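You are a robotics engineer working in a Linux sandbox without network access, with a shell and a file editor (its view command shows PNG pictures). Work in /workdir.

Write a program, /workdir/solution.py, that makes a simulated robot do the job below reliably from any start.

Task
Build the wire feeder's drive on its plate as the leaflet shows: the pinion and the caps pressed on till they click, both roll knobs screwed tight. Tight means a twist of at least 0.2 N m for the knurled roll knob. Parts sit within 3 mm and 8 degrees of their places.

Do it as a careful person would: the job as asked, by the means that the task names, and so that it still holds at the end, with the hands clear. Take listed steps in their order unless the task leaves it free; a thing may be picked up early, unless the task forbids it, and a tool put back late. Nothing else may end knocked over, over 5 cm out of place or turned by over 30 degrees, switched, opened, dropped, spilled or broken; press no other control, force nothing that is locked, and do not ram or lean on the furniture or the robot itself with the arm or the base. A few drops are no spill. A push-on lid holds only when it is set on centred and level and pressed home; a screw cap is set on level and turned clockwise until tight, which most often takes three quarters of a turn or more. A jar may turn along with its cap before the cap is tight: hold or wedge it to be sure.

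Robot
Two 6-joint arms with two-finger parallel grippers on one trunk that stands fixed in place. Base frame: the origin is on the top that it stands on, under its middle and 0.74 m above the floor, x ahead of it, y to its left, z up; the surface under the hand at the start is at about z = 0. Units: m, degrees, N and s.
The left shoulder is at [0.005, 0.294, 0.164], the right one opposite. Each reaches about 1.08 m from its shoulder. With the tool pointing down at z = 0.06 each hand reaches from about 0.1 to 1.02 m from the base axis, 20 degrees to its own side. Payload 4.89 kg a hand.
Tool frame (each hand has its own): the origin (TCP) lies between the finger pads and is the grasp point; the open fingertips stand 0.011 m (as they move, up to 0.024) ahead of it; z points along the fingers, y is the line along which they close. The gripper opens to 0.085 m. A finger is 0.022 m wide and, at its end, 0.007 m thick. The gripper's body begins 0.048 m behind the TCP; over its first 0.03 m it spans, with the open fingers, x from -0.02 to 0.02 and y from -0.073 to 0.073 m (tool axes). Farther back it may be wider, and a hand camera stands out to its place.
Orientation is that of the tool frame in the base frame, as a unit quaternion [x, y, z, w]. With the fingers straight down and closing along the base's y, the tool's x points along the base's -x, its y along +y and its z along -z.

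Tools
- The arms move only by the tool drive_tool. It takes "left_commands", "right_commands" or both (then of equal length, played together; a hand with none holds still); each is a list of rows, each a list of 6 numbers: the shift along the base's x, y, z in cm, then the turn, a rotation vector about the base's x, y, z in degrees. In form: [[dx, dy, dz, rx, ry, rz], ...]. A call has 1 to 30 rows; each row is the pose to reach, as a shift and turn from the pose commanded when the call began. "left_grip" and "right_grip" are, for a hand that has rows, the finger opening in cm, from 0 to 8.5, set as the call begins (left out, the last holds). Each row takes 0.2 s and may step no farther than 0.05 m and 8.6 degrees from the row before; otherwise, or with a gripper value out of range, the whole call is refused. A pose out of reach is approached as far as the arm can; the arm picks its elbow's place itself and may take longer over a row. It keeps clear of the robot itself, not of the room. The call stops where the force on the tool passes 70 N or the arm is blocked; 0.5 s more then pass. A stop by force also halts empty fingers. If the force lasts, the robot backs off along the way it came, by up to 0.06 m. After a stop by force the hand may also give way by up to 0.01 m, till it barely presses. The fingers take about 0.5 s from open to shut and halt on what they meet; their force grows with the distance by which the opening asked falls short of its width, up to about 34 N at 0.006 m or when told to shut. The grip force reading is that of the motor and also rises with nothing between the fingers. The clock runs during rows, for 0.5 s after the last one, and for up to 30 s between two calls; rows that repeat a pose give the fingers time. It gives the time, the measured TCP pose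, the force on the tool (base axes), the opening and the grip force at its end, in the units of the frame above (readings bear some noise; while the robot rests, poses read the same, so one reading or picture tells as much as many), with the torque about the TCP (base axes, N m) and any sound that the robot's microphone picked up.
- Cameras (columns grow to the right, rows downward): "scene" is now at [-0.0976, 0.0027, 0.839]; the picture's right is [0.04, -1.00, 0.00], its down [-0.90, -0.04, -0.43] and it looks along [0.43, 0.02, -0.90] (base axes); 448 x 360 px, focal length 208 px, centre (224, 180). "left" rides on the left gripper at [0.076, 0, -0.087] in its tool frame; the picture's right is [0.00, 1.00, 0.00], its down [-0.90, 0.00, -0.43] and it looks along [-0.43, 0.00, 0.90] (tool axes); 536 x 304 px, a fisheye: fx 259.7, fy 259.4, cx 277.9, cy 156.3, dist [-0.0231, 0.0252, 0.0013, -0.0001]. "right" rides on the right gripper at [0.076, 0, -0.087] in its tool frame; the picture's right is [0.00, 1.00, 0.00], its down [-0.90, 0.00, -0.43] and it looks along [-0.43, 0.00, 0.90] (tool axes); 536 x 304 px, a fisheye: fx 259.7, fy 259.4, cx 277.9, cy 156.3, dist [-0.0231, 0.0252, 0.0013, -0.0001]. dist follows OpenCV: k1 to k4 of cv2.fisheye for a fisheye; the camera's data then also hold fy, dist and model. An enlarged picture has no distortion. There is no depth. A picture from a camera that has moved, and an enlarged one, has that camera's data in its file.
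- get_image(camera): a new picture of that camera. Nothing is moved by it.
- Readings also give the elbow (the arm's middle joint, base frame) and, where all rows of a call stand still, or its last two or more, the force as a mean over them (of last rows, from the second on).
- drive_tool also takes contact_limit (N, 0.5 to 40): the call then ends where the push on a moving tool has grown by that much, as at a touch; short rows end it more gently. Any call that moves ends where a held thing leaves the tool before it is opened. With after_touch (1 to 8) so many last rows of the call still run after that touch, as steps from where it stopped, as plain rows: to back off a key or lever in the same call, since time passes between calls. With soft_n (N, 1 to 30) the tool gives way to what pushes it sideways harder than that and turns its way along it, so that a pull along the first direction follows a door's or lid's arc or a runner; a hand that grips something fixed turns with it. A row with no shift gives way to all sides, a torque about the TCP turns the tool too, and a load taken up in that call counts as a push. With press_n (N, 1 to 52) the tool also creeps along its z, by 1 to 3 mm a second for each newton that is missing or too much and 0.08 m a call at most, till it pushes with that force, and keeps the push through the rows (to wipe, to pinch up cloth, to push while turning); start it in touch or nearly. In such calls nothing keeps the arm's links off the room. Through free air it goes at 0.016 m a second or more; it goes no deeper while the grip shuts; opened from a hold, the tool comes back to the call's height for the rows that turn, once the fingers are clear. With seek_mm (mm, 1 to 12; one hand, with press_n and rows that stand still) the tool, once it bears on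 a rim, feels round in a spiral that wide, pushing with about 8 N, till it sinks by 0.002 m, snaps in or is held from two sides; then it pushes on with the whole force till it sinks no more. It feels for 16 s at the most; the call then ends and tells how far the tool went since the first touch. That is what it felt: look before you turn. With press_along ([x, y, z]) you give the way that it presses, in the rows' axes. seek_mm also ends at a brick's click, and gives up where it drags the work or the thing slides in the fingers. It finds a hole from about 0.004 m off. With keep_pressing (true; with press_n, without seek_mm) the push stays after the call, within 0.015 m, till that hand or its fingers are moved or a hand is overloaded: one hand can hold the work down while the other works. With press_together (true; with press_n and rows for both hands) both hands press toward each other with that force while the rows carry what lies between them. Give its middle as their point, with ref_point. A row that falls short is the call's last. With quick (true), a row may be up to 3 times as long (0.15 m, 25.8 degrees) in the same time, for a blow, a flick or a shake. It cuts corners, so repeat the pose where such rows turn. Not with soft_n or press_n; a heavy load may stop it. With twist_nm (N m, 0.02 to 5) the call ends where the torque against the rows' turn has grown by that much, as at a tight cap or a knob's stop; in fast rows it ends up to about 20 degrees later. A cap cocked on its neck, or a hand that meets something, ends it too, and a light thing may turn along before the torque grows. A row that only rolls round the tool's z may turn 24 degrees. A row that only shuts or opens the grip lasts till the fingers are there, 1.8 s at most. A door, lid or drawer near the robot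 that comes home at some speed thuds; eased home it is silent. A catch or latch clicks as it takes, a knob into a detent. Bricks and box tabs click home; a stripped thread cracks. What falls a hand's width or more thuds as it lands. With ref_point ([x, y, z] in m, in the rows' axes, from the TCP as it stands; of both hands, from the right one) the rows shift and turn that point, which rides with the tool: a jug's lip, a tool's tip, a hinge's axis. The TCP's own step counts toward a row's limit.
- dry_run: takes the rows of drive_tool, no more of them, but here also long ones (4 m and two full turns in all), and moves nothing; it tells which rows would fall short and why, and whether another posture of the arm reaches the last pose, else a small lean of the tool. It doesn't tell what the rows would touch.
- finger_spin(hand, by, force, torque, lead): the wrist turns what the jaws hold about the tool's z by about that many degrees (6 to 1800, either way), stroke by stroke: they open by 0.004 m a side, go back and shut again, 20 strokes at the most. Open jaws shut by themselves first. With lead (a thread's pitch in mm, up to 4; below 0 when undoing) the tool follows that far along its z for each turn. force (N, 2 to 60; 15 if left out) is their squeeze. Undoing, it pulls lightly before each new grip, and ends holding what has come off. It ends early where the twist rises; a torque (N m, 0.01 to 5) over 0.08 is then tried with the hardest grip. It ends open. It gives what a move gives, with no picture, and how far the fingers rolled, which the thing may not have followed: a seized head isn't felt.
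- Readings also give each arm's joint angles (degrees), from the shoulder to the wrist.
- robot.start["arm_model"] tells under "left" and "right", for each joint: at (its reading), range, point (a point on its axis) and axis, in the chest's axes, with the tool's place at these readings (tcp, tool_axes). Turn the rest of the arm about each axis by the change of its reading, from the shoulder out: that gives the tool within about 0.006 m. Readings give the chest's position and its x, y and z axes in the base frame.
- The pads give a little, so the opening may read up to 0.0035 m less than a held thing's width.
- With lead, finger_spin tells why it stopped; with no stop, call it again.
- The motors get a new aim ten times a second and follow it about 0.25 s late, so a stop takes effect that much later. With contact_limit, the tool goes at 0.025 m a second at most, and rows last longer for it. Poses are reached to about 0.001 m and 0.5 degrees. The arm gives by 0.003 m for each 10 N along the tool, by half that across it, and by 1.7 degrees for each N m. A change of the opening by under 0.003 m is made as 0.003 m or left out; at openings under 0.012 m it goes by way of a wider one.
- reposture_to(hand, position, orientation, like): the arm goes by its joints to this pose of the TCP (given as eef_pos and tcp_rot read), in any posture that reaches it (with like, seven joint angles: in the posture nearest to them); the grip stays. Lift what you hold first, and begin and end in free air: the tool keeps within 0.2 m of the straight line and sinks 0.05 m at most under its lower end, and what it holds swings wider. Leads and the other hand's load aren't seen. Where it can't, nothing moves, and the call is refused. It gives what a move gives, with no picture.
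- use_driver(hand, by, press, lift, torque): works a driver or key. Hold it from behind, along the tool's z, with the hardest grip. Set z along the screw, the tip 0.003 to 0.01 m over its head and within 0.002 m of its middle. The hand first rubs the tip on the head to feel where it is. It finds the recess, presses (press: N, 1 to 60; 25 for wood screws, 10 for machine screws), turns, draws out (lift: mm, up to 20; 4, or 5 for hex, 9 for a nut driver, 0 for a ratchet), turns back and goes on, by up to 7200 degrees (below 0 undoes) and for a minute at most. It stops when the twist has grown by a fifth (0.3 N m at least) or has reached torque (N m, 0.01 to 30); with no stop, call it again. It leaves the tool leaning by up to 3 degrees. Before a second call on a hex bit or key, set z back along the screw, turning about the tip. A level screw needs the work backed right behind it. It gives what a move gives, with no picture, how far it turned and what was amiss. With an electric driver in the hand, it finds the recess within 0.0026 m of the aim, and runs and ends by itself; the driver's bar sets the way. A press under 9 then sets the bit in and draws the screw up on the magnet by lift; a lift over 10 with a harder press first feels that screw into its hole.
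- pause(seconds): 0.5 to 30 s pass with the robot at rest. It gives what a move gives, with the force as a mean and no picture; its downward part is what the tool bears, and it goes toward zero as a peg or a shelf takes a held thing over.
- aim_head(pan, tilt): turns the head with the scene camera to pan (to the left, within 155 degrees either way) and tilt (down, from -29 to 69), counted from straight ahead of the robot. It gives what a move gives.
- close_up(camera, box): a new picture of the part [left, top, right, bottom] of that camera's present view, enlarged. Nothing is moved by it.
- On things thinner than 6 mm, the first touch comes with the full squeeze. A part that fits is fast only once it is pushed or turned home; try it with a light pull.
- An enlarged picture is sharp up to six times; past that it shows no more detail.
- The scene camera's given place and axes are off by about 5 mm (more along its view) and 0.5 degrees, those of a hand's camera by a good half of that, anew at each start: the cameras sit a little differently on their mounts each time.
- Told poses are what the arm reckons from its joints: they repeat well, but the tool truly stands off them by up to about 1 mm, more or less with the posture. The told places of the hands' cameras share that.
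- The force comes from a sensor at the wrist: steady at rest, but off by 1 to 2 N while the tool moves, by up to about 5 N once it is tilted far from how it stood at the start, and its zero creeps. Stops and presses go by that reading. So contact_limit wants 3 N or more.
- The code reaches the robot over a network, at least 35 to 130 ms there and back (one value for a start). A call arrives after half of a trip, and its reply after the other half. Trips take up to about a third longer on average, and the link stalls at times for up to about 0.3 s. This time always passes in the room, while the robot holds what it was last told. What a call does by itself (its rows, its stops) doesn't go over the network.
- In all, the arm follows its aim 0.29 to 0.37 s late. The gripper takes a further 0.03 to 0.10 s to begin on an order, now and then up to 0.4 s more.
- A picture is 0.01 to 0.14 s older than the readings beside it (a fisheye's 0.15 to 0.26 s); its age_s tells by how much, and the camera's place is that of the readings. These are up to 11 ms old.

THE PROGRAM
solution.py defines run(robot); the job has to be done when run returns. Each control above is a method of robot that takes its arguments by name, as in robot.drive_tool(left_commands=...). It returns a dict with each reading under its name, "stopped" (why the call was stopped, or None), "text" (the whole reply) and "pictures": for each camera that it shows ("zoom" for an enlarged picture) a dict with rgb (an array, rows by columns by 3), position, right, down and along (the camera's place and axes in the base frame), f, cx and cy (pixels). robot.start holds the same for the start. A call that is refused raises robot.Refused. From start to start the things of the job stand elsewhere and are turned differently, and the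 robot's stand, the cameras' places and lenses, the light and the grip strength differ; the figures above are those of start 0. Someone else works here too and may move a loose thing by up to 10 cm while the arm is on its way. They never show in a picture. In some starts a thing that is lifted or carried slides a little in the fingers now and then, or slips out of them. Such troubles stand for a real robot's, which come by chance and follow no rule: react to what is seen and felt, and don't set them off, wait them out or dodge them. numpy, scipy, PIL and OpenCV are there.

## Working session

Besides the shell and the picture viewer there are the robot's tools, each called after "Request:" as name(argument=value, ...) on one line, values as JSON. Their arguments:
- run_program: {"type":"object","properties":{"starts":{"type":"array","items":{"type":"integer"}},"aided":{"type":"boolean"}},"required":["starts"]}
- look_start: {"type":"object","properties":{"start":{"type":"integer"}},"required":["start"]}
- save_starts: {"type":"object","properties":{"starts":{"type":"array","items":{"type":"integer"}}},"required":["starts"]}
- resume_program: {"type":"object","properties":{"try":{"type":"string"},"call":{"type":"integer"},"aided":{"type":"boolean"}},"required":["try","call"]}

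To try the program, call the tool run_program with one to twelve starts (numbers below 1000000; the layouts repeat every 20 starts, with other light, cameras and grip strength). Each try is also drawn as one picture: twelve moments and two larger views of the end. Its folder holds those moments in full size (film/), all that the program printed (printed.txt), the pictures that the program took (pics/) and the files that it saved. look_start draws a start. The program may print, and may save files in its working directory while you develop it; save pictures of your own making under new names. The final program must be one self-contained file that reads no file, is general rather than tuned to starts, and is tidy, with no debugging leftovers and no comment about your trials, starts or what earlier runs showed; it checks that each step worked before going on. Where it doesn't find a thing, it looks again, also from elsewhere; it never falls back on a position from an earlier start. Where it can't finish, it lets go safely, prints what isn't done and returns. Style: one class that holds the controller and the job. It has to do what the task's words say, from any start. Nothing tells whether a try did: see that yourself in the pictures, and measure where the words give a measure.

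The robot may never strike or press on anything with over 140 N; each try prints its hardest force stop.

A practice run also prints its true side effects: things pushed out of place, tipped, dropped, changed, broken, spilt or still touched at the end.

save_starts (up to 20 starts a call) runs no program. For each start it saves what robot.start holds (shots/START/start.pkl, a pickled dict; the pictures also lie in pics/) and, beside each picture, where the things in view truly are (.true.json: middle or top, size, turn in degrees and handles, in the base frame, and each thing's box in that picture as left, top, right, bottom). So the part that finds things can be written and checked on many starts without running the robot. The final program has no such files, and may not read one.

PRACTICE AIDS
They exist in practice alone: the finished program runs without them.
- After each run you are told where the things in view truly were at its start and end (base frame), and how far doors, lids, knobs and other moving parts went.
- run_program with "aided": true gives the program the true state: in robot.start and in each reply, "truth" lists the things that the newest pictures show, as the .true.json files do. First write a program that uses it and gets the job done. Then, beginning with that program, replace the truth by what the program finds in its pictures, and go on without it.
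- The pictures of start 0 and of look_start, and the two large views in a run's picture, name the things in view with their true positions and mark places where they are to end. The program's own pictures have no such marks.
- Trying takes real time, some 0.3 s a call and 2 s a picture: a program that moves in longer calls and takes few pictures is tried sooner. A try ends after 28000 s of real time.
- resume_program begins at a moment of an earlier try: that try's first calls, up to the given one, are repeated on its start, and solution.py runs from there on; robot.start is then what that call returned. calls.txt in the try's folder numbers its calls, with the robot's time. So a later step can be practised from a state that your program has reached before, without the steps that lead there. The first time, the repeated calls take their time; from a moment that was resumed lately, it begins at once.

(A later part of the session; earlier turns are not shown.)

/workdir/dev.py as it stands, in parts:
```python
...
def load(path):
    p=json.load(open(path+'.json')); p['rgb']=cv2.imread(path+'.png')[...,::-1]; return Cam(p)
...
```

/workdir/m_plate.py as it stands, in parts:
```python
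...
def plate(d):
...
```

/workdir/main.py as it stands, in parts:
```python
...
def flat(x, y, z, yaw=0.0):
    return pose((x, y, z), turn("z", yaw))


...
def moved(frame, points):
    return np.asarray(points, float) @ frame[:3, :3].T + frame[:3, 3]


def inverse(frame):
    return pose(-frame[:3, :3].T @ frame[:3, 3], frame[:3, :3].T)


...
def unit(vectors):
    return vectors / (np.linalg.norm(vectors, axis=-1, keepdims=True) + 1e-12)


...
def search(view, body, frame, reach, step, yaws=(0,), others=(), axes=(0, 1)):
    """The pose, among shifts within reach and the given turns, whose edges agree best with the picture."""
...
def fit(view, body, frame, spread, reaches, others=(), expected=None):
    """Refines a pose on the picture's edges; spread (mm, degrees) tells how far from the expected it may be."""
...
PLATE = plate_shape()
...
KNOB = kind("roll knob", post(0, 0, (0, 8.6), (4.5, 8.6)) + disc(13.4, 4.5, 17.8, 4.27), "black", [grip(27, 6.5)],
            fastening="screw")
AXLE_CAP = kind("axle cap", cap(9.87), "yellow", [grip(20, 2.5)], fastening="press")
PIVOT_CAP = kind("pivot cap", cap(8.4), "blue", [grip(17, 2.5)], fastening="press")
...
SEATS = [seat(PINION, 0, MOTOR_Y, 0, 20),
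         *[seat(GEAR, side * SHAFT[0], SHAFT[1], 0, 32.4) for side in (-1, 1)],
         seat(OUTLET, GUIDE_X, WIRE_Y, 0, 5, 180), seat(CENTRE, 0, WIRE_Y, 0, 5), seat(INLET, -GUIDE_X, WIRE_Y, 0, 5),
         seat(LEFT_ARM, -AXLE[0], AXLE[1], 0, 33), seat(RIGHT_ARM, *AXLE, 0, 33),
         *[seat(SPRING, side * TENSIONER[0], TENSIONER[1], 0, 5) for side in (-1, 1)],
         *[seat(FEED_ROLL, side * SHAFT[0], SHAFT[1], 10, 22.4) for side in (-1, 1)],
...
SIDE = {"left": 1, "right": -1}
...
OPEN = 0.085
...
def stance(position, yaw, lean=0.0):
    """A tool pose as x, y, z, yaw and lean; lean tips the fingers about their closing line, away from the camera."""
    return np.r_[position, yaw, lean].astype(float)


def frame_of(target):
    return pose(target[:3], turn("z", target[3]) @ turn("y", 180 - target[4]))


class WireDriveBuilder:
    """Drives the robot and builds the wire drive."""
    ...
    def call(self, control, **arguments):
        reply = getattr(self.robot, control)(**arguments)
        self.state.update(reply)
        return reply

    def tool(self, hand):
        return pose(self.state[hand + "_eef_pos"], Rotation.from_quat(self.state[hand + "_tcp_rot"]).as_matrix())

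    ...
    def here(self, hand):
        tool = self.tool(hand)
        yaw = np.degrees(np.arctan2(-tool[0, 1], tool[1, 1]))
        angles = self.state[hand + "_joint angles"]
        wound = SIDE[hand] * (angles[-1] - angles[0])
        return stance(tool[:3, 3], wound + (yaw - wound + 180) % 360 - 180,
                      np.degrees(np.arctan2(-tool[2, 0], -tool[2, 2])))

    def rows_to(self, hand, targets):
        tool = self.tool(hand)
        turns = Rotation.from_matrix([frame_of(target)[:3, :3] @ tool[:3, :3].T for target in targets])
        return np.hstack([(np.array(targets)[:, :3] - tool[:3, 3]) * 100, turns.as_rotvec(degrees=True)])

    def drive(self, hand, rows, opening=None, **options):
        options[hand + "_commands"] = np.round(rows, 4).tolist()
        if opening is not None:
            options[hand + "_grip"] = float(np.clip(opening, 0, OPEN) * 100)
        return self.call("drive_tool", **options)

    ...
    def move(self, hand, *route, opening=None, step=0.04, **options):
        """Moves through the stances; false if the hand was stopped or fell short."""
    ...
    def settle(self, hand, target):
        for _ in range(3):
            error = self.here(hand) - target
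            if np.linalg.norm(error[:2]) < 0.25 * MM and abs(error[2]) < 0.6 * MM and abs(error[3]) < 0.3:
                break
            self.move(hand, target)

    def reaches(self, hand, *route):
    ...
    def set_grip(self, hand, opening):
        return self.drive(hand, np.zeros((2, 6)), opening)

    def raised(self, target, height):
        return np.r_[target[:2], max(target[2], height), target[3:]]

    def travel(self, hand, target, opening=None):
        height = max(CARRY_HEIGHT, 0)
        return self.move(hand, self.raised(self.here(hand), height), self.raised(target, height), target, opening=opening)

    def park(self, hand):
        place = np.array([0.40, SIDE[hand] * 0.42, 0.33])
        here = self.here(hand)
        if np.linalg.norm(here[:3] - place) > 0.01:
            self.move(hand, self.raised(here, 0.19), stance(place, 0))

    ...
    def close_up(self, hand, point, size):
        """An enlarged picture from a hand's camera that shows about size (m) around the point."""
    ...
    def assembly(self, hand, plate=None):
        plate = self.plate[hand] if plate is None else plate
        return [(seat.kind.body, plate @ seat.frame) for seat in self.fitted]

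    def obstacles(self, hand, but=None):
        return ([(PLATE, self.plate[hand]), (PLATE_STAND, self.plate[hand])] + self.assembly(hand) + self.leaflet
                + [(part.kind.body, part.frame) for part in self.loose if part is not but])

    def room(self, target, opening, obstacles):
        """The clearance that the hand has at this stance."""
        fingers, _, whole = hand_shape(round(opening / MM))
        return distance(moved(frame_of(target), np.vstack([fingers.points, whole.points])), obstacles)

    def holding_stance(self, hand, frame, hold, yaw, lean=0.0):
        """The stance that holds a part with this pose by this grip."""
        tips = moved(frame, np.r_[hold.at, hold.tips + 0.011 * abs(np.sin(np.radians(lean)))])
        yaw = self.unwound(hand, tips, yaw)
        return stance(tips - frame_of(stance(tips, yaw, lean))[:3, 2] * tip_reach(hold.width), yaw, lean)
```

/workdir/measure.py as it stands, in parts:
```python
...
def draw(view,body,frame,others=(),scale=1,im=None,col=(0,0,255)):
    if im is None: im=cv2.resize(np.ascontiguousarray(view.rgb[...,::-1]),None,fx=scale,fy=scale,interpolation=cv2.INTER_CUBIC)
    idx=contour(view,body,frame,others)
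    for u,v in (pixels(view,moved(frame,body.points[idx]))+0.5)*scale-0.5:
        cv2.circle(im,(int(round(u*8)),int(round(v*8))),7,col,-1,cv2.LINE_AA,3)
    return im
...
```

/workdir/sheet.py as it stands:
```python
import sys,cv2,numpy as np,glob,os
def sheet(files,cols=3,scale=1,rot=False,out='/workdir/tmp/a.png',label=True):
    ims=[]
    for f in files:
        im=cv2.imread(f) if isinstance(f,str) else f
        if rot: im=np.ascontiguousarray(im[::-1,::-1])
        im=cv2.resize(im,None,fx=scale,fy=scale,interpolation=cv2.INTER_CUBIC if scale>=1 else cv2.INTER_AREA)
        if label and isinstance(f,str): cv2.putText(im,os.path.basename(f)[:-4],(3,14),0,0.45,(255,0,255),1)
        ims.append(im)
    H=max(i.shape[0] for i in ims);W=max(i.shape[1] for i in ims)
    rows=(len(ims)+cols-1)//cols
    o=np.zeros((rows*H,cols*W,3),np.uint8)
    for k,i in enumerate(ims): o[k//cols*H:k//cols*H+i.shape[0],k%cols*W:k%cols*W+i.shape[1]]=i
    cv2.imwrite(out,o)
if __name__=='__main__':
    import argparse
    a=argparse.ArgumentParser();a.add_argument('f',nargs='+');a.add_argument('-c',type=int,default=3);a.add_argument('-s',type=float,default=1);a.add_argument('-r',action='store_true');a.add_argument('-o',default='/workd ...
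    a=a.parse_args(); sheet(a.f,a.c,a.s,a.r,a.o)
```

View /workdir/tmp/a.png

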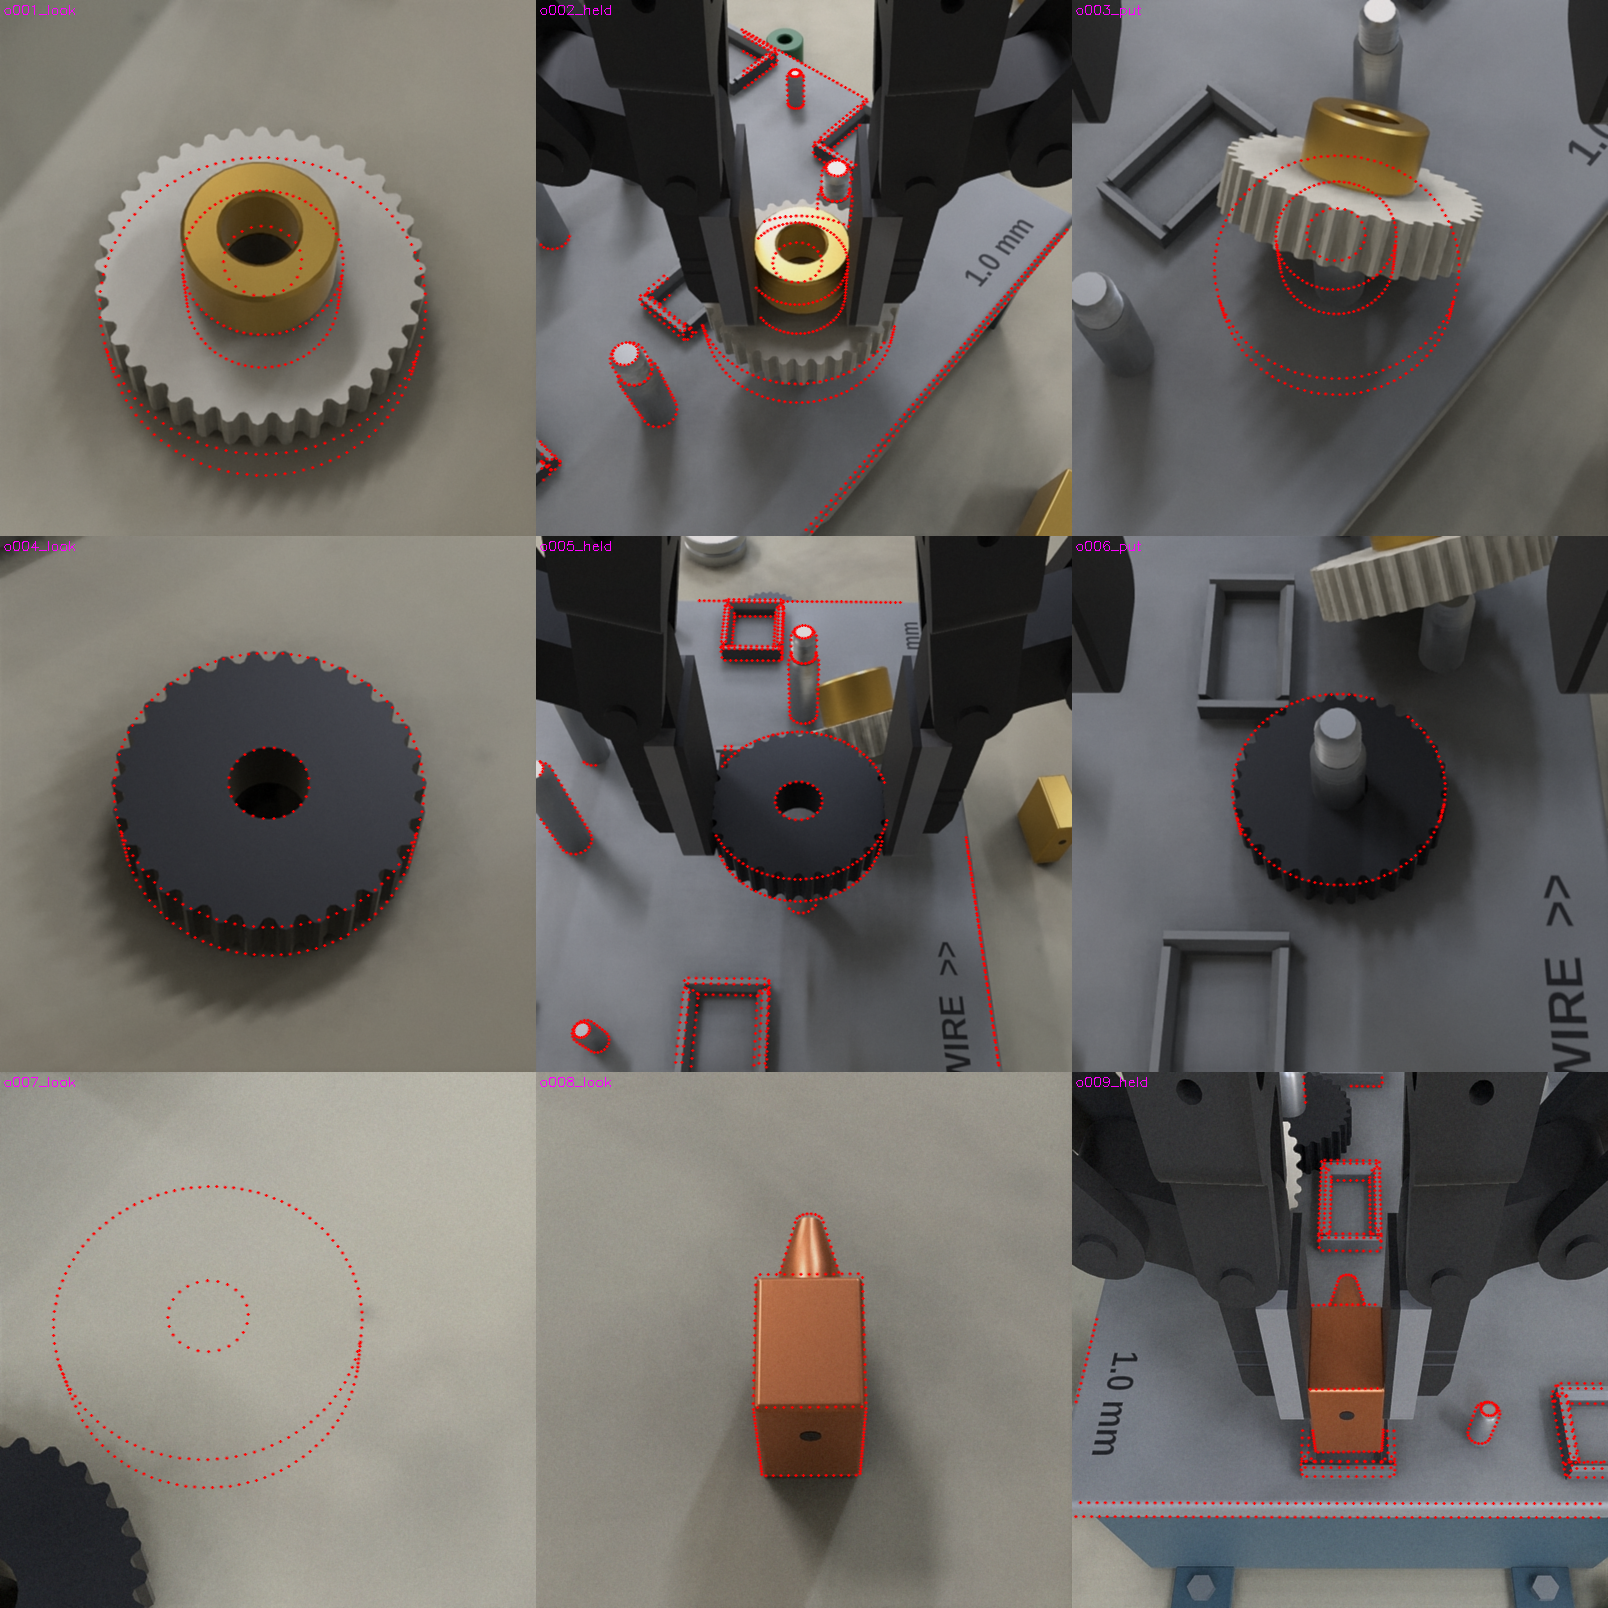

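```bash
cd /workdir; python - <<'E'
import pickle,numpy as np,json,glob
np.set_printoptions(precision=3,suppress=True,linewidth=200)
s=pickle.load(open('shots/18/start.pkl','rb'))
print(s.keys())
for h in ('left','right'):
    for k,v in s['arm_model'][h].items(): print(h,k,v)
for i in range(20):
    s=pickle.load(open(f'shots/{i}/start.pkl','rb'))
    print(i,s['chest position'],s['arm_model']['left']['point'][0],s['left_eef_pos'],s['right_eef_pos'],s['head pan, tilt'],s['pictures']['scene']['position'],round(s['pictures']['scene']['f']))
E
tail -5 runs/010_start18/calls.txt; ls runs/010_start18/pics | head -30
```

```text
dict_keys(['stopped', 'text', 'time_s', 'left_eef_pos', 'left_tcp_rot', 'left_ft_force', 'left_ft_torque', 'left_gripper_width', 'left_gripper_force', 'left_joint angles', 'left_elbow', 'right_eef_pos', 'right_tcp_rot', 'right_ft_force', 'right_ft_torque', 'right_gripper_width', 'right_gripper_force', 'right_joint angles', 'right_elbow', 'chest position', 'chest axes', 'head pan, tilt', 'pictures', 'arm_model'])
left at [7.91, -1.81, 0.0, 93.07, 91.23, 89.98, 7.89]
left range [[-170.0, 170.0], [-95.0, 112.0], [0.0, 0.0], [2.0, 164.0], [-66.0, 273.0], [-170.0, 170.0], [-175.0, 175.0]]
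left point [[0.06, 0.42, 0.0], [0.041, 0.2833, 0.0], [0.041, 0.2833, 0.0], [0.0457, 0.4149, 0.4248], [0.4339, 0.361, 0.4162], [0.4164, 0.2352, 0.4162], [0.5154, 0.2214, 0.3162]]
left axis [[0.0, 0.0, -1.0], [0.1376, 0.9905, 0.0], [0.0, 0.0, 0.0], [0.1376, 0.9905, 0.0], [-0.1376, -0.9905, 0.0], [0.9905, -0.1376, -0.0004], [0.0005, 0.0003, 1.0]]
left slides [False, False, False, False, False, False, False]
left tcp [0.5153, 0.2214, 0.1741]
left tool_axes [[-1.0, 0.0003, 0.0005], [0.0003, 1.0, -0.0003], [-0.0005, -0.0003, -1.0]]
right at [13.72, 4.66, 0.0, 93.53, 98.21, 90.0, 13.71]
right range [[-170.0, 170.0], [-95.0, 112.0], [0.0, 0.0], [2.0, 164.0], [-66.0, 273.0], [-170.0, 170.0], [-175.0, 175.0]]
right point [[0.06, -0.42, 0.0], [0.0273, -0.2859, 0.0], [0.0273, -0.2859, 0.0], [0.0919, -0.405, 0.4236], [0.4688, -0.313, 0.3678], [0.4387, -0.1896, 0.3678], [0.5359, -0.1659, 0.2678]]
right axis [[0.0, 0.0, 1.0], [-0.2372, 0.9715, 0.0], [0.0, 0.0, 0.0], [-0.2372, 0.9715, 0.0], [0.2372, -0.9715, 0.0], [-0.9715, -0.2372, -0.0003], [0.0003, 0.0001, -1.0]]
right slides [False, False, False, False, False, False, False]
right tcp [0.5359, -0.1659, 0.1258]
right tool_axes [[-1.0, -0.0003, -0.0003], [-0.0003, 1.0, 0.0001], [0.0003, 0.0001, -1.0]]
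0 [-0.0002, -0.0, 0.164] [0.06, 0.42, 0.0] [0.4648, 0.0964, 0.3574] [0.5267, -0.3464, 0.3645] [2.5, 64.8] [-0.098  0.003  0.839] 208
1 [-0.0002, -0.0001, 0.1641] [0.06, 0.42, 0.0] [0.5103, 0.2338, 0.3778] [0.5863, -0.3476, 0.3403] [3.9, 60.3] [-0.092  0.005  0.844] 168
2 [-0.0002, 0.0001, 0.164] [0.06, 0.42, 0.0] [0.5594, 0.0424, 0.3195] [0.479, -0.5248, 0.3825] [-16.5, 64.2] [-0.099 -0.018  0.84 ] 178
3 [-0.0002, 0.0, 0.1639] [0.06, 0.42, 0.0] [0.6187, 0.2337, 0.2808] [0.5028, -0.2493, 0.3658] [-2.1, 64.2] [-0.097 -0.002  0.84 ] 212
4 [0.0, 0.0001, 0.164] [0.06, 0.42, 0.0] [0.555, 0.2167, 0.3068] [0.4937, -0.267, 0.3797] [-5.0, 64.3] [-0.097 -0.005  0.84 ] 174
5 [-0.0002, -0.0, 0.1639] [0.06, 0.42, 0.0] [0.6528, 0.3323, 0.3095] [0.5905, -0.2437, 0.3474] [1.9, 63.3] [-0.096  0.002  0.841] 224
6 [-0.0, -0.0001, 0.164] [0.06, 0.42, 0.0] [0.6124, 0.2395, 0.3013] [0.4988, -0.2572, 0.3583] [8.8, 65.0] [-0.099  0.01   0.839] 168
7 [0.0001, 0.0002, 0.1639] [0.06, 0.42, 0.0] [0.5427, 0.1415, 0.3649] [0.5541, -0.2752, 0.3594] [5.1, 64.5] [-0.097  0.006  0.839] 229
8 [0.0001, 0.0001, 0.1641] [0.06, 0.42, 0.0] [0.6167, 0.2291, 0.3089] [0.631, -0.3252, 0.3108] [-8.3, 64.2] [-0.097 -0.009  0.84 ] 175
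9 [-0.0, 0.0001, 0.164] [0.06, 0.42, 0.0] [0.4994, 0.2555, 0.3832] [0.5708, -0.2374, 0.3083] [-4.4, 68.8] [-0.103 -0.004  0.835] 228
10 [0.0001, -0.0001, 0.1638] [0.06, 0.42, 0.0] [0.5132, 0.2266, 0.3615] [0.5164, -0.2179, 0.3235] [6.7, 63.4] [-0.096  0.007  0.841] 171
11 [0.0001, 0.0001, 0.164] [0.06, 0.42, 0.0] [0.5441, 0.1372, 0.2825] [0.5217, -0.2065, 0.2854] [1.7, 62.7] [-0.095  0.002  0.841] 225
12 [-0.0, -0.0001, 0.1641] [0.06, 0.42, 0.0] [0.5087, 0.2355, 0.3782] [0.5912, -0.3172, 0.3846] [-4.3, 64.6] [-0.098 -0.005  0.839] 198
13 [0.0, -0.0, 0.1638] [0.06, 0.42, 0.0] [0.5713, 0.1875, 0.2944] [0.5286, -0.2768, 0.3295] [-8.0, 64.8] [-0.098 -0.009  0.839] 202
14 [-0.0001, -0.0001, 0.1641] [0.06, 0.42, 0.0] [0.5868, 0.2091, 0.2957] [0.5225, -0.2046, 0.3578] [-0.1, 63.7] [-0.096 -0.     0.84 ] 218
15 [0.0, 0.0001, 0.1639] [0.06, 0.42, 0.0] [0.4944, 0.2649, 0.338] [0.5628, -0.25, 0.3082] [1.9, 63.3] [-0.096  0.002  0.841] 170
16 [0.0001, -0.0001, 0.1641] [0.06, 0.42, 0.0] [0.5177, 0.2171, 0.3586] [0.6424, -0.4312, 0.2924] [1.3, 59.9] [-0.091  0.002  0.845] 183
17 [0.0002, 0.0001, 0.164] [0.06, 0.42, 0.0] [0.5621, 0.2763, 0.3129] [0.5069, -0.2416, 0.3664] [-6.7, 65.5] [-0.099 -0.007  0.838] 223
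18 [0.0002, 0.0001, 0.1639] [0.06, 0.42, 0.0] [0.5153, 0.2215, 0.3382] [0.5359, -0.1659, 0.2898] [1.7, 64.0] [-0.097  0.002  0.84 ] 189
19 [-0.0001, 0.0001, 0.164] [0.06, 0.42, 0.0] [0.5157, 0.2202, 0.3644] [0.5055, -0.2432, 0.3073] [4.9, 63.8] [-0.096  0.005  0.839] 206
333 441.3 s dry_run
334 441.4 s dry_run
335 441.6 s dry_run
336 441.7 s dry_run
337 441.9 s dry_run
000_left.json
000_left.png
000_right.json
000_right.png
000_scene.json
000_scene.png
005_zoom.json
005_zoom.png
008_zoom.json
008_zoom.png
010_zoom.json
010_zoom.png
013_zoom.json
013_zoom.png
017_zoom.json
017_zoom.png
019_zoom.json
019_zoom.png
022_zoom.json
022_zoom.png
024_zoom.json
024_zoom.png
029_zoom.json
029_zoom.png
040_zoom.json
040_zoom.png
054_zoom.json
054_zoom.png
057_zoom.json
057_zoom.png
```

```bash
cd /workdir; ls shots/3 shots/3/pics; python - <<'E'
import pickle,numpy as np,json,glob
rows=[]
for i in range(20):
    seen={}
    for f in glob.glob(f'shots/{i}/pics/*.true.json'):
        d=json.load(open(f)); d=d if isinstance(d,list) else d.get('things',d)
        for t in d: seen[(t['name'],tuple(t['centre'][:2]))]=t
    for (n,c),t in seen.items():
        b=np.array([0.06,0.42*np.sign(c[1])]); d=np.array(c)-b; r=np.hypot(*d)
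        if r<0.275: rows.append((round(r,3),i,n,c,round(np.degrees(np.arctan2(d[1]*np.sign(c[1]),d[0]))),t['yaw']))
    print(i,len(seen),end='; ')
print()
for r in sorted(rows): print(r)
E
```

```text
shots/3:
pics
start.pkl

shots/3/pics:
000_left.json
000_left.png
000_left.true.json
000_right.json
000_right.png
000_right.true.json
000_scene.json
000_scene.png
000_scene.true.json
0 16; 1 16; 2 16; 3 16; 4 16; 5 16; 6 16; 7 16; 8 16; 9 16; 10 16; 11 16; 12 16; 13 16; 14 16; 15 16; 16 16; 17 16; 18 16; 19 16; 
(np.float64(0.133), 15, 'knurled roll knob', (0.155, 0.327), -44, -77.0)
(np.float64(0.135), 7, 'knurled roll knob', (0.156, 0.325), -45, -79.0)
(np.float64(0.151), 6, 'knurled roll knob', (0.189, 0.341), -31, -86.0)
(np.float64(0.157), 2, 'outlet wire guide', (0.214, -0.39), -11, -80.0)
(np.float64(0.166), 3, 'plain pressure roll', (0.21, -0.349), -25, -104.0)
(np.float64(0.175), 8, 'pivot cap', (0.221, 0.351), -23, -89.0)
(np.float64(0.176), 5, 'knurled roll knob', (0.17, 0.283), -51, -118.0)
(np.float64(0.18), 3, 'plain pressure roll', (0.201, 0.308), -38, -68.0)
(np.float64(0.189), 10, 'spring tensioner', (0.248, 0.438), 5, -102.0)
(np.float64(0.19), 17, 'knurled roll knob', (0.157, 0.257), -59, -115.0)
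(np.float64(0.196), 7, 'outlet wire guide', (0.177, -0.263), -53, -52.0)
(np.float64(0.196), 10, 'knurled roll knob', (0.183, 0.267), -51, -70.0)
(np.float64(0.199), 11, 'outlet wire guide', (0.17, -0.254), -56, -115.0)
(np.float64(0.199), 19, 'knurled roll knob', (0.203, 0.281), -44, -111.0)
(np.float64(0.202), 9, 'knurled roll knob', (0.244, 0.337), -24, -127.0)
(np.float64(0.202), 11, 'knurled roll knob', (0.19, 0.265), -50, -113.0)
(np.float64(0.206), 18, 'inlet wire guide', (0.146, 0.233), -65, -51.0)
(np.float64(0.208), 6, 'outlet wire guide', (0.22, -0.287), -40, -76.0)
(np.float64(0.208), 10, 'outlet wire guide', (0.221, -0.288), -39, -97.0)
(np.float64(0.213), 16, 'knurled roll knob', (0.19, 0.251), -52, -52.0)
(np.float64(0.214), 18, 'knurled roll knob', (0.215, 0.272), -44, -94.0)
(np.float64(0.217), 1, 'outlet wire guide', (0.142, -0.219), -68, -123.0)
(np.float64(0.218), 13, 'knurled roll knob', (0.254, 0.32), -27, -95.0)
(np.float64(0.223), 17, 'plain pressure roll', (0.214, -0.259), -46, -115.0)
(np.float64(0.224), 0, 'knurled roll knob', (0.177, 0.229), -59, -103.0)
(np.float64(0.224), 3, 'inlet wire guide', (0.144, 0.212), -68, -91.0)
(np.float64(0.224), 8, 'knurled roll knob', (0.252, 0.304), -31, -117.0)
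(np.float64(0.224), 14, 'knurled roll knob', (0.257, 0.313), -29, -77.0)
(np.float64(0.231), 1, 'knurled roll knob', (0.256, 0.297), -32, -65.0)
(np.float64(0.235), 4, 'knurled roll knob', (0.214, 0.242), -49, -60.0)
(np.float64(0.235), 17, 'plain pressure roll', (0.214, 0.242), -49, -98.0)
(np.float64(0.237), 3, 'axle cap', (0.287, 0.351), -17, -112.0)
(np.float64(0.237), 13, 'inlet wire guide', (0.171, 0.211), -62, -73.0)
(np.float64(0.246), 2, 'centre wire guide', (0.243, -0.256), -42, -71.0)
(np.float64(0.247), 16, 'outlet wire guide', (0.256, -0.269), -38, -69.0)
(np.float64(0.248), 12, 'knurled roll knob', (0.131, 0.182), -73, -76.0)
(np.float64(0.251), 12, 'inlet wire guide', (0.218, 0.225), -51, -104.0)
(np.float64(0.252), 1, 'inlet wire guide', (0.217, 0.223), -51, -60.0)
(np.float64(0.255), 9, 'axle cap', (0.299, 0.332), -20, -81.0)
(np.float64(0.255), 18, 'outlet wire guide', (0.165, -0.188), -66, -67.0)
(np.float64(0.256), 3, 'outlet wire guide', (0.167, -0.187), -65, -74.0)
(np.float64(0.259), 16, 'spring tensioner', (0.319, -0.423), 1, -80.0)
(np.float64(0.26), 5, 'inlet wire guide', (0.265, 0.26), -38, -52.0)
(np.float64(0.262), 4, 'axle cap', (0.298, 0.311), -25, -56.0)
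(np.float64(0.264), 10, 'inlet wire guide', (0.174, 0.182), -64, -96.0)
(np.float64(0.265), 6, 'inlet wire guide', (0.238, 0.224), -48, -77.0)
(np.float64(0.268), 5, 'outlet wire guide', (0.154, -0.169), -69, -94.0)
(np.float64(0.268), 9, 'centre wire guide', (0.218, -0.203), -54, -54.0)
(np.float64(0.269), 15, 'inlet wire guide', (0.153, 0.168), -70, -58.0)
(np.float64(0.27), 14, 'inlet wire guide', (0.153, 0.166), -70, -115.0)
(np.float64(0.271), 2, 'plain pressure roll', (0.331, -0.407), -3, -56.0)
(np.float64(0.271), 11, 'centre wire guide', (0.211, -0.195), -56, -126.0)
(np.float64(0.271), 14, 'plain pressure roll', (0.319, -0.34), -17, -87.0)
(np.float64(0.272), 0, 'spring tensioner', (0.331, 0.443), 5, -95.0)
(np.float64(0.275), 16, 'inlet wire guide', (0.169, 0.168), -67, -51.0)
```

```bash
cd /workdir; cat > solution.py <<'E'
import sys,time; sys.path.insert(0,'/workdir')
from main import *
def run(robot):
    b=WireDriveBuilder(robot); t0=time.time()
    for h in SIDE: b.park(h)
    def test(h,tg):
        rows=b.rows_to(h,[tg])
        t=robot.dry_run(**{h+'_commands':rows.tolist()})['text']
        return t
    def polar(r,a): return np.array([0.06+r*np.cos(np.radians(a)),0.42+r*np.sin(np.radians(a)),0.028])
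    print(test('left',stance(polar(0.2,-45),0)))
    print(test('right',stance(polar(0.2,-45),0)))
    print(test('right',stance(polar(0.14,-45),0)))
    print('own arm; lean towards base')
    b.move('left',stance((0.40,0.30,0.16),0))
    for a in (-45,):
      for r in (0.13,0.16,0.19,0.22,0.25):
        print('r',r,'a',a)
        for lean in (-15,-25,-35,-45,-60):
            s=''
            for dy in range(-80,101,20):
                tg=stance(polar(r,a),a+dy,lean); pre=stance(polar(0.33,a)+(0,0,0.1),a+dy,lean)
                s+='#' if b.reaches('left',pre,b.raised(tg,0.07),tg) else '.'
            print('  ',lean,s)
    print(time.time()-t0)
    b.move('right',stance((0.40,0.0,0.2),45))
    for name,pk in (('out',stance((0.1,0.85,0.33),100)),('ahead',stance((0.45,0.6,0.33),40))):
        b.move('left',stance((0.45,0.5,0.33),30),pk); print(name,b.state['left_joint angles'])
        for a in (-70,-45,-20,5):
            for r in (0.13,0.16,0.19,0.22):
                s=''
                for yaw in range(-90,230,40):
                    tg=stance(polar(r,a),yaw)
                    s+='#' if b.reaches('right',stance((0.4,0.2,0.2),yaw),b.raised(tg,0.07),tg) else '.'
                print('  other',a,r,s)
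    print(time.time()-t0)
E
```

```text
(no output)
```

Request:
run_program(starts=[18], aided=true)

```text
start 18: the program ran to its end; ended at 87 s after 515 calls; force stops 1, the hardest at 113 N; side effects: none; picture: runs/011_start18/film.png
truly, at the start (base frame, m): centre wire guide middle [0.181, -0.031, 0.014], turned -83.0 degrees; inlet wire guide middle [0.146, 0.233, 0.013], turned -51.0 degrees; outlet wire guide middle [0.165, -0.188, 0.013], turned -67.0 degrees; roll gear middle [0.473, 0.102, 0.005], turned -116.0 degrees; grooved feed roll middle [0.315, 0.238, 0.007], turned -78.0 degrees; plain pressure roll middle [0.321, 0.316, 0.007], turned -83.0 degrees; left pressure arm middle [0.419, 0.246, 0.017], turned -60.0 degrees; spring tensioner middle [0.361, 0.406, 0.012], turned -86.0 degrees; roll gear middle [0.311, -0.172, 0.005], turned -104.0 degrees; grooved feed roll middle [0.347, -0.25, 0.007], turned -89.0 degrees; plain pressure roll middle [0.345, -0.319, 0.007], turned -78.0 degrees; right pressure arm middle [0.421, -0.129, 0.017], turned -86.0 degrees; spring tensioner middle [0.413, -0.412, 0.012], turned -63.0 degrees; motor pinion middle [0.145, 0.06, 0.011], turned -109.0 degrees; knurled roll knob middle [0.215, 0.272, 0.009], turned -94.0 degrees; axle cap middle [0.379, 0.353, 0.007], turned -109.0 degrees
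truly, at the end (base frame, m): centre wire guide middle [0.181, -0.031, 0.014], turned -83.0 degrees; inlet wire guide middle [0.146, 0.233, 0.013], turned -51.0 degrees; outlet wire guide middle [0.165, -0.188, 0.013], turned -67.0 degrees; roll gear middle [0.473, 0.102, 0.005], turned -116.0 degrees; grooved feed roll middle [0.315, 0.238, 0.007], turned -78.0 degrees; plain pressure roll middle [0.321, 0.316, 0.007], turned -83.0 degrees; left pressure arm middle [0.419, 0.246, 0.017], turned -60.0 degrees; spring tensioner middle [0.361, 0.406, 0.012], turned -86.0 degrees; roll gear middle [0.311, -0.172, 0.005], turned -104.0 degrees; grooved feed roll middle [0.347, -0.25, 0.007], turned -89.0 degrees; plain pressure roll middle [0.345, -0.319, 0.007], turned -78.0 degrees; right pressure arm middle [0.421, -0.129, 0.017], turned -86.0 degrees; spring tensioner middle [0.413, -0.412, 0.012], turned -63.0 degrees; motor pinion middle [0.145, 0.06, 0.011], turned -109.0 degrees; knurled roll knob middle [0.215, 0.272, 0.009], turned -94.0 degrees; axle cap middle [0.379, 0.353, 0.007], turned -109.0 degrees
left hand would fall short: row 1 (row 1: the arm would meet the robot's body; short by 0.097 m and 0.0 degrees; no clear posture reaches the last pose from here; it does with the tool turned by [11.0, 11.0, 0.0] degrees about the base axes)
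right hand would fall short: row 1 (row 1: the arm would meet the other arm; short by 0.091 m and 0.0 degrees; no clear posture reaches the last pose from here)
right hand would fall short: row 1 (row 1: the arm would meet the other arm; short by 0.152 m and 0.0 degrees; no clear posture reaches the last pose from here)
own arm; lean towards base
r 0.13 a -45
   -15 ..........
   -25 ..........
   -35 ...###....
   -45 ...###....
   -60 ...###....
r 0.16 a -45
   -15 ..........
   -25 ..####....
   -35 .#####....
   -45 .######...
   -60 .#######..
r 0.19 a -45
   -15 ...###....
   -25 .######...
   -35 .#######..
   -45 ########..
   -60 #########.
r 0.22 a -45
   -15 .########.
   -25 .########.
   -35 #########.
   -45 #########.
   -60 #########.
r 0.25 a -45
   -15 ##########
   -25 ##########
   -35 ##########
   -45 ##########
   -60 ##########
57.927934885025024
out [-65.5, -27.8, 0.0, 114.3, 89.9, 94.6, -5.6]
  other -70 0.13 ........
  other -70 0.16 ........
  other -70 0.19 ........
  other -70 0.22 ........
  other -45 0.13 ........
  other -45 0.16 ........
  other -45 0.19 ........
  other -45 0.22 ........
  other -20 0.13 ........
  other -20 0.16 ........
  other -20 0.19 ........
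  other -20 0.22 ........
  other 5 0.13 ........
  other 5 0.16 ........
  other 5 0.19 ........
  other 5 0.22 ........
ahead [-43.9, -11.1, 0.0, 102.2, 90.1, 88.3, -3.2]
  other -70 0.13 ........
  other -70 0.16 ........
  other -70 0.19 ........
  other -70 0.22 ........
  other -45 0.13 ........
  other -45 0.16 ........
  other -45 0.19 ........
  other -45 0.22 ........
  other -20 0.13 ........
  other -20 0.16 ........
  other -20 0.19 ........
  other -20 0.22 ........
  other 5 0.13 ........
  other 5 0.16 ........
  other 5 0.19 ........
  other 5 0.22 ........
144.16297960281372
```

```bash
cd /workdir; cat $(ls -d runs/* | tail -1)/printed.txt
```

```text
left hand would fall short: row 1 (row 1: the arm would meet the robot's body; short by 0.097 m and 0.0 degrees; no clear posture reaches the last pose from here; it does with the tool turned by [11.0, 11.0, 0.0] degrees about the base axes)
right hand would fall short: row 1 (row 1: the arm would meet the other arm; short by 0.091 m and 0.0 degrees; no clear posture reaches the last pose from here)
right hand would fall short: row 1 (row 1: the arm would meet the other arm; short by 0.152 m and 0.0 degrees; no clear posture reaches the last pose from here)
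own arm; lean towards base
r 0.13 a -45
   -15 ..........
   -25 ..........
   -35 ...###....
   -45 ...###....
   -60 ...###....
r 0.16 a -45
   -15 ..........
   -25 ..####....
   -35 .#####....
   -45 .######...
   -60 .#######..
r 0.19 a -45
   -15 ...###....
   -25 .######...
   -35 .#######..
   -45 ########..
   -60 #########.
r 0.22 a -45
   -15 .########.
   -25 .########.
   -35 #########.
   -45 #########.
   -60 #########.
r 0.25 a -45
   -15 ##########
   -25 ##########
   -35 ##########
   -45 ##########
   -60 ##########
57.927934885025024
out [-65.5, -27.8, 0.0, 114.3, 89.9, 94.6, -5.6]
  other -70 0.13 ........
  other -70 0.16 ........
  other -70 0.19 ........
  other -70 0.22 ........
  other -45 0.13 ........
  other -45 0.16 ........
  other -45 0.19 ........
  other -45 0.22 ........
  other -20 0.13 ........
  other -20 0.16 ........
  other -20 0.19 ........
  other -20 0.22 ........
  other 5 0.13 ........
  other 5 0.16 ........
  other 5 0.19 ........
  other 5 0.22 ........
ahead [-43.9, -11.1, 0.0, 102.2, 90.1, 88.3, -3.2]
  other -70 0.13 ........
  other -70 0.16 ........
  other -70 0.19 ........
  other -70 0.22 ........
  other -45 0.13 ........
  other -45 0.16 ........
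  other -45 0.19 ........
  other -45 0.22 ........
  other -20 0.13 ........
  other -20 0.16 ........
  other -20 0.19 ........
  other -20 0.22 ........
  other 5 0.13 ........
  other 5 0.16 ........
  other 5 0.19 ........
  other 5 0.22 ........
144.16297960281372
```

```bash
cd /workdir; grep -v dry_run runs/011_start18/calls.txt
```

```text
1 2.5 s drive_tool
2 5.5 s drive_tool
6 8.2 s drive_tool
257 45.5 s drive_tool
258 49.1 s drive_tool
387 69.8 s drive_tool
```

View /workdir/runs/011_start18/film.png

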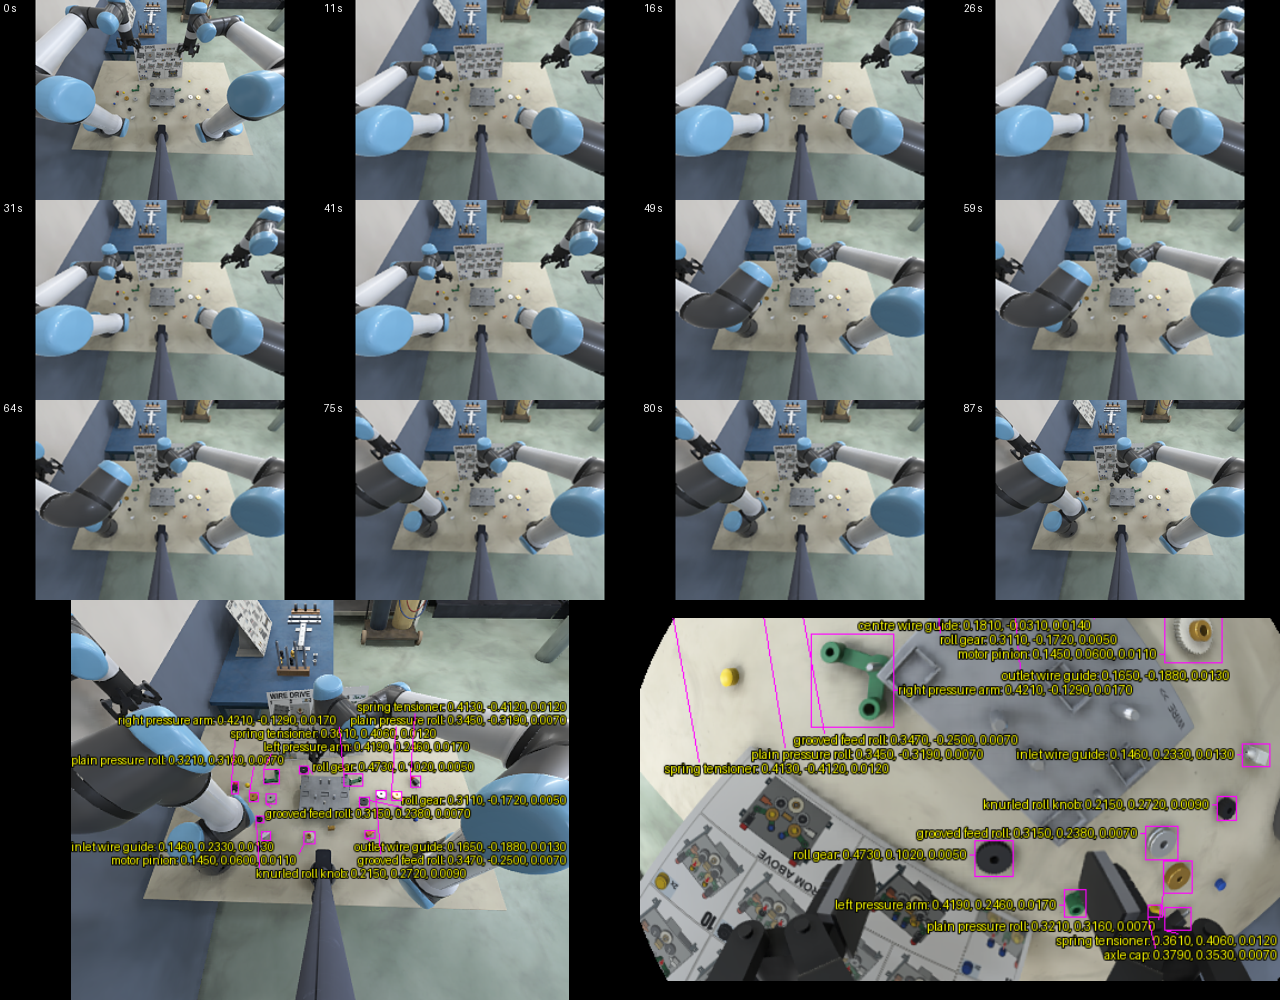

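```bash
cd /workdir; cat > solution.py <<'E'
import sys,time; sys.path.insert(0,'/workdir')
from main import *
import measure,pickle
def run(robot):
    now=dict(robot.start); print(now.keys()); robot.start=pickle.load(open('/workdir/shots/18/start.pkl','rb'))
    b=WireDriveBuilder(robot); b.state.update(now); t0=time.time(); n=[0]
    b.plate,b.mount_error=pickle.load(open('/workdir/runs/010_start18/cal.pkl','rb'))
    b.call('pause',seconds=0.5)
    b.fitted=[SEATS[i] for i in (1,3,4,6,7,8,9,10,12,13)]
    up=np.array([0,0,1,0,0.])
    def show(h,tag):
        l=b.state; extra=[x for x in l['text'].split('\n') if not x.startswith(('left_','right_','chest','head','time'))]
        print('  ',tag,'t',l['time_s'],'p',l[h+'_eef_pos'],'F',l[h+'_ft_force'],'T',l[h+'_ft_torque'],'w',l[h+'_gripper_width'],l[h+'_gripper_force'],round(b.here(h)[3],1),extra)
    def save(view,items,tag):
        im=None
        for body,fr,oth in items: im=measure.draw(view,body,fr,oth,1,im)
        n[0]+=1; cv2.imwrite(f'o{n[0]:03d}_{tag}.png',im[::-1,::-1])
    def pick(h,k,frame,yaw,lean):
        hold=k.grips[0]; s=b.holding_stance(h,frame,hold,yaw,lean)
        pre=s.copy(); d=s[:2]-b.shoulder[h]; pre[:2]=b.shoulder[h]+unit(d)*max(0.32,np.linalg.norm(d)); pre[2]=0.155
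        b.move(h,b.raised(b.here(h),0.155),pre,s+up*0.045,opening=OPEN)
        v=b.close_up(h,moved(frame,k.middle),k.radius*2+0.04)
        f,sc=search(v,k.body,frame,0.012,0.001,(0,),v.hand)
        f,ql=fit(v,k.body,f,(5,5,0.5,0,0,0),(2,1.2,0.8,0.6),v.hand); save(v,[(k.body,f,v.hand)],'look')
        print('  look',round(sc,2),round(ql,2),((f-frame)[:3,3]*1000).round(2))
        s=b.holding_stance(h,f,hold,yaw,lean)
        b.move(h,s+up*0.03,opening=hold.width+0.008)
        b.move(h,s,step=0.005,contact_limit=6); show(h,'down')
        b.set_grip(h,0); show(h,'grip')
        rel=inverse(b.tool(h))@f
        b.move(h,s+up*0.04,pre)
        return rel
    def put(h,seat,rel,yaw):
        k=seat.kind
        def aim(rel,plate,lift):
            g=plate@seat.frame
            return stance(g[:3,3]-frame_of(stance((0,0,0),yaw))[:3,:3]@rel[:3,3]+(0,0,lift),yaw)
        hover=seat.entry+0.005
        print('room',b.room(aim(rel,b.plate[h],0),k.grips[0].width+0.004,b.obstacles(h)))
        b.travel(h,aim(rel,b.plate[h],hover)); show(h,'hover')
        f0=b.tool(h)@rel
        v=b.close_up(h,moved(f0,k.middle),0.1)
        f,ql=fit(v,k.body,f0,(2,2,0.3,0,0,0),(2,1.2,0.8,0.6),v.hand)
        oth=v.hand+[(k.body,f)]+b.assembly(h)
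        pl,qp=fit(v,PLATE,b.plate[h],(0.7,0.7,0.4,0.05,0.05,0.15),(1.2,0.8,0.6),oth); save(v,[(k.body,f,v.hand),(PLATE,pl,oth)],'held')
        print('  held',round(ql,2),(((inverse(b.tool(h))@f)[:3,3]-rel[:3,3])*1000).round(2),'plate',round(qp,2),(((pl-b.plate[h])@seat.frame)[:3,3]*1000).round(2))
        rel=inverse(b.tool(h))@f
        b.settle(h,aim(rel,pl,hover)); home=aim(rel,pl,0)
        b.move(h,home-up*0.001,step=0.002,contact_limit=4); show(h,'in %.1f'%((b.here(h)[2]-home[2])*1000))
        return home
    def leave(h,seat):
        k=seat.kind
        b.set_grip(h,k.grips[0].width+0.004); show(h,'open')
        b.move(h,b.here(h)+up*0.04,opening=None); b.set_grip(h,0.06); goal=b.plate[h]@seat.frame
        v=b.close_up(h,moved(goal,k.middle),0.08); oth=v.hand+b.assembly(h)+[(PLATE,b.plate[h])]
        f,_=search(v,k.body,goal,0.008,0.001,(0,),oth,axes=(2,1))
        f,ql=fit(v,k.body,f,(0.5,0.5,5,1,1,0),(2,1.2,0.8,0.6),oth,goal); save(v,[(k.body,f,oth)],'put')
        print('  put',round(ql,2),((inverse(goal)@f)[:3,3]*1000).round(2))
        b.fitted.append(seat)
    h='left'; b.park('right')
    rel=pick(h,KNOB,flat(0.215,0.272,0),-44,-25)
    s=b.holding_stance(h,flat(0.35,0.25,0),KNOB.grips[0],-20,-25)
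    b.travel(h,s+up*0.01); b.move(h,s-up*0.002,step=0.002,contact_limit=4); show(h,'set'); b.set_grip(h,0.04); b.move(h,b.here(h)+up*0.05)
    rel=pick(h,KNOB,flat(0.35,0.25,0),-20,0)
    home=put(h,SEATS[14],rel,-60)
    for i in range(4):
        b.call('finger_spin',hand=h,by=360,force=20,torque=0.3,lead=1.25); show(h,'spin %.1f'%((b.here(h)[2]-home[2])*1000)); print({k:v for k,v in b.state.items() if not k.startswith(('left','right','text','pict','arm','truth','chest'))})
        if b.state['stopped']: break
    leave(h,SEATS[14])
    for k,fr,seat,yaw,lean in ((AXLE_CAP,flat(0.379,0.353,0),SEATS[16],-10,0),(PIVOT_CAP,flat(0.247,0.419,0),SEATS[18],0,-25)):
        rel=pick(h,k,fr,yaw,lean)
        if lean:
            s=b.holding_stance(h,flat(0.35,0.25,0),k.grips[0],-20,lean)
            b.travel(h,s+up*0.01); b.move(h,s-up*0.002,step=0.002,contact_limit=4); show(h,'set'); b.set_grip(h,0.04); b.move(h,b.here(h)+up*0.05)
            rel=pick(h,k,flat(0.35,0.25,0),-20,0)
        home=put(h,seat,rel,-20)
        for F in (5,10,15,20,30,40):
            b.drive(h,np.zeros((6,6)),press_n=F); show(h,'press %d %.1f'%(F,(b.here(h)[2]-home[2])*1000))
            if 'click' in b.state['text']: print(b.state['text']); break
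        leave(h,seat)
E
```

```text
(no output)
```

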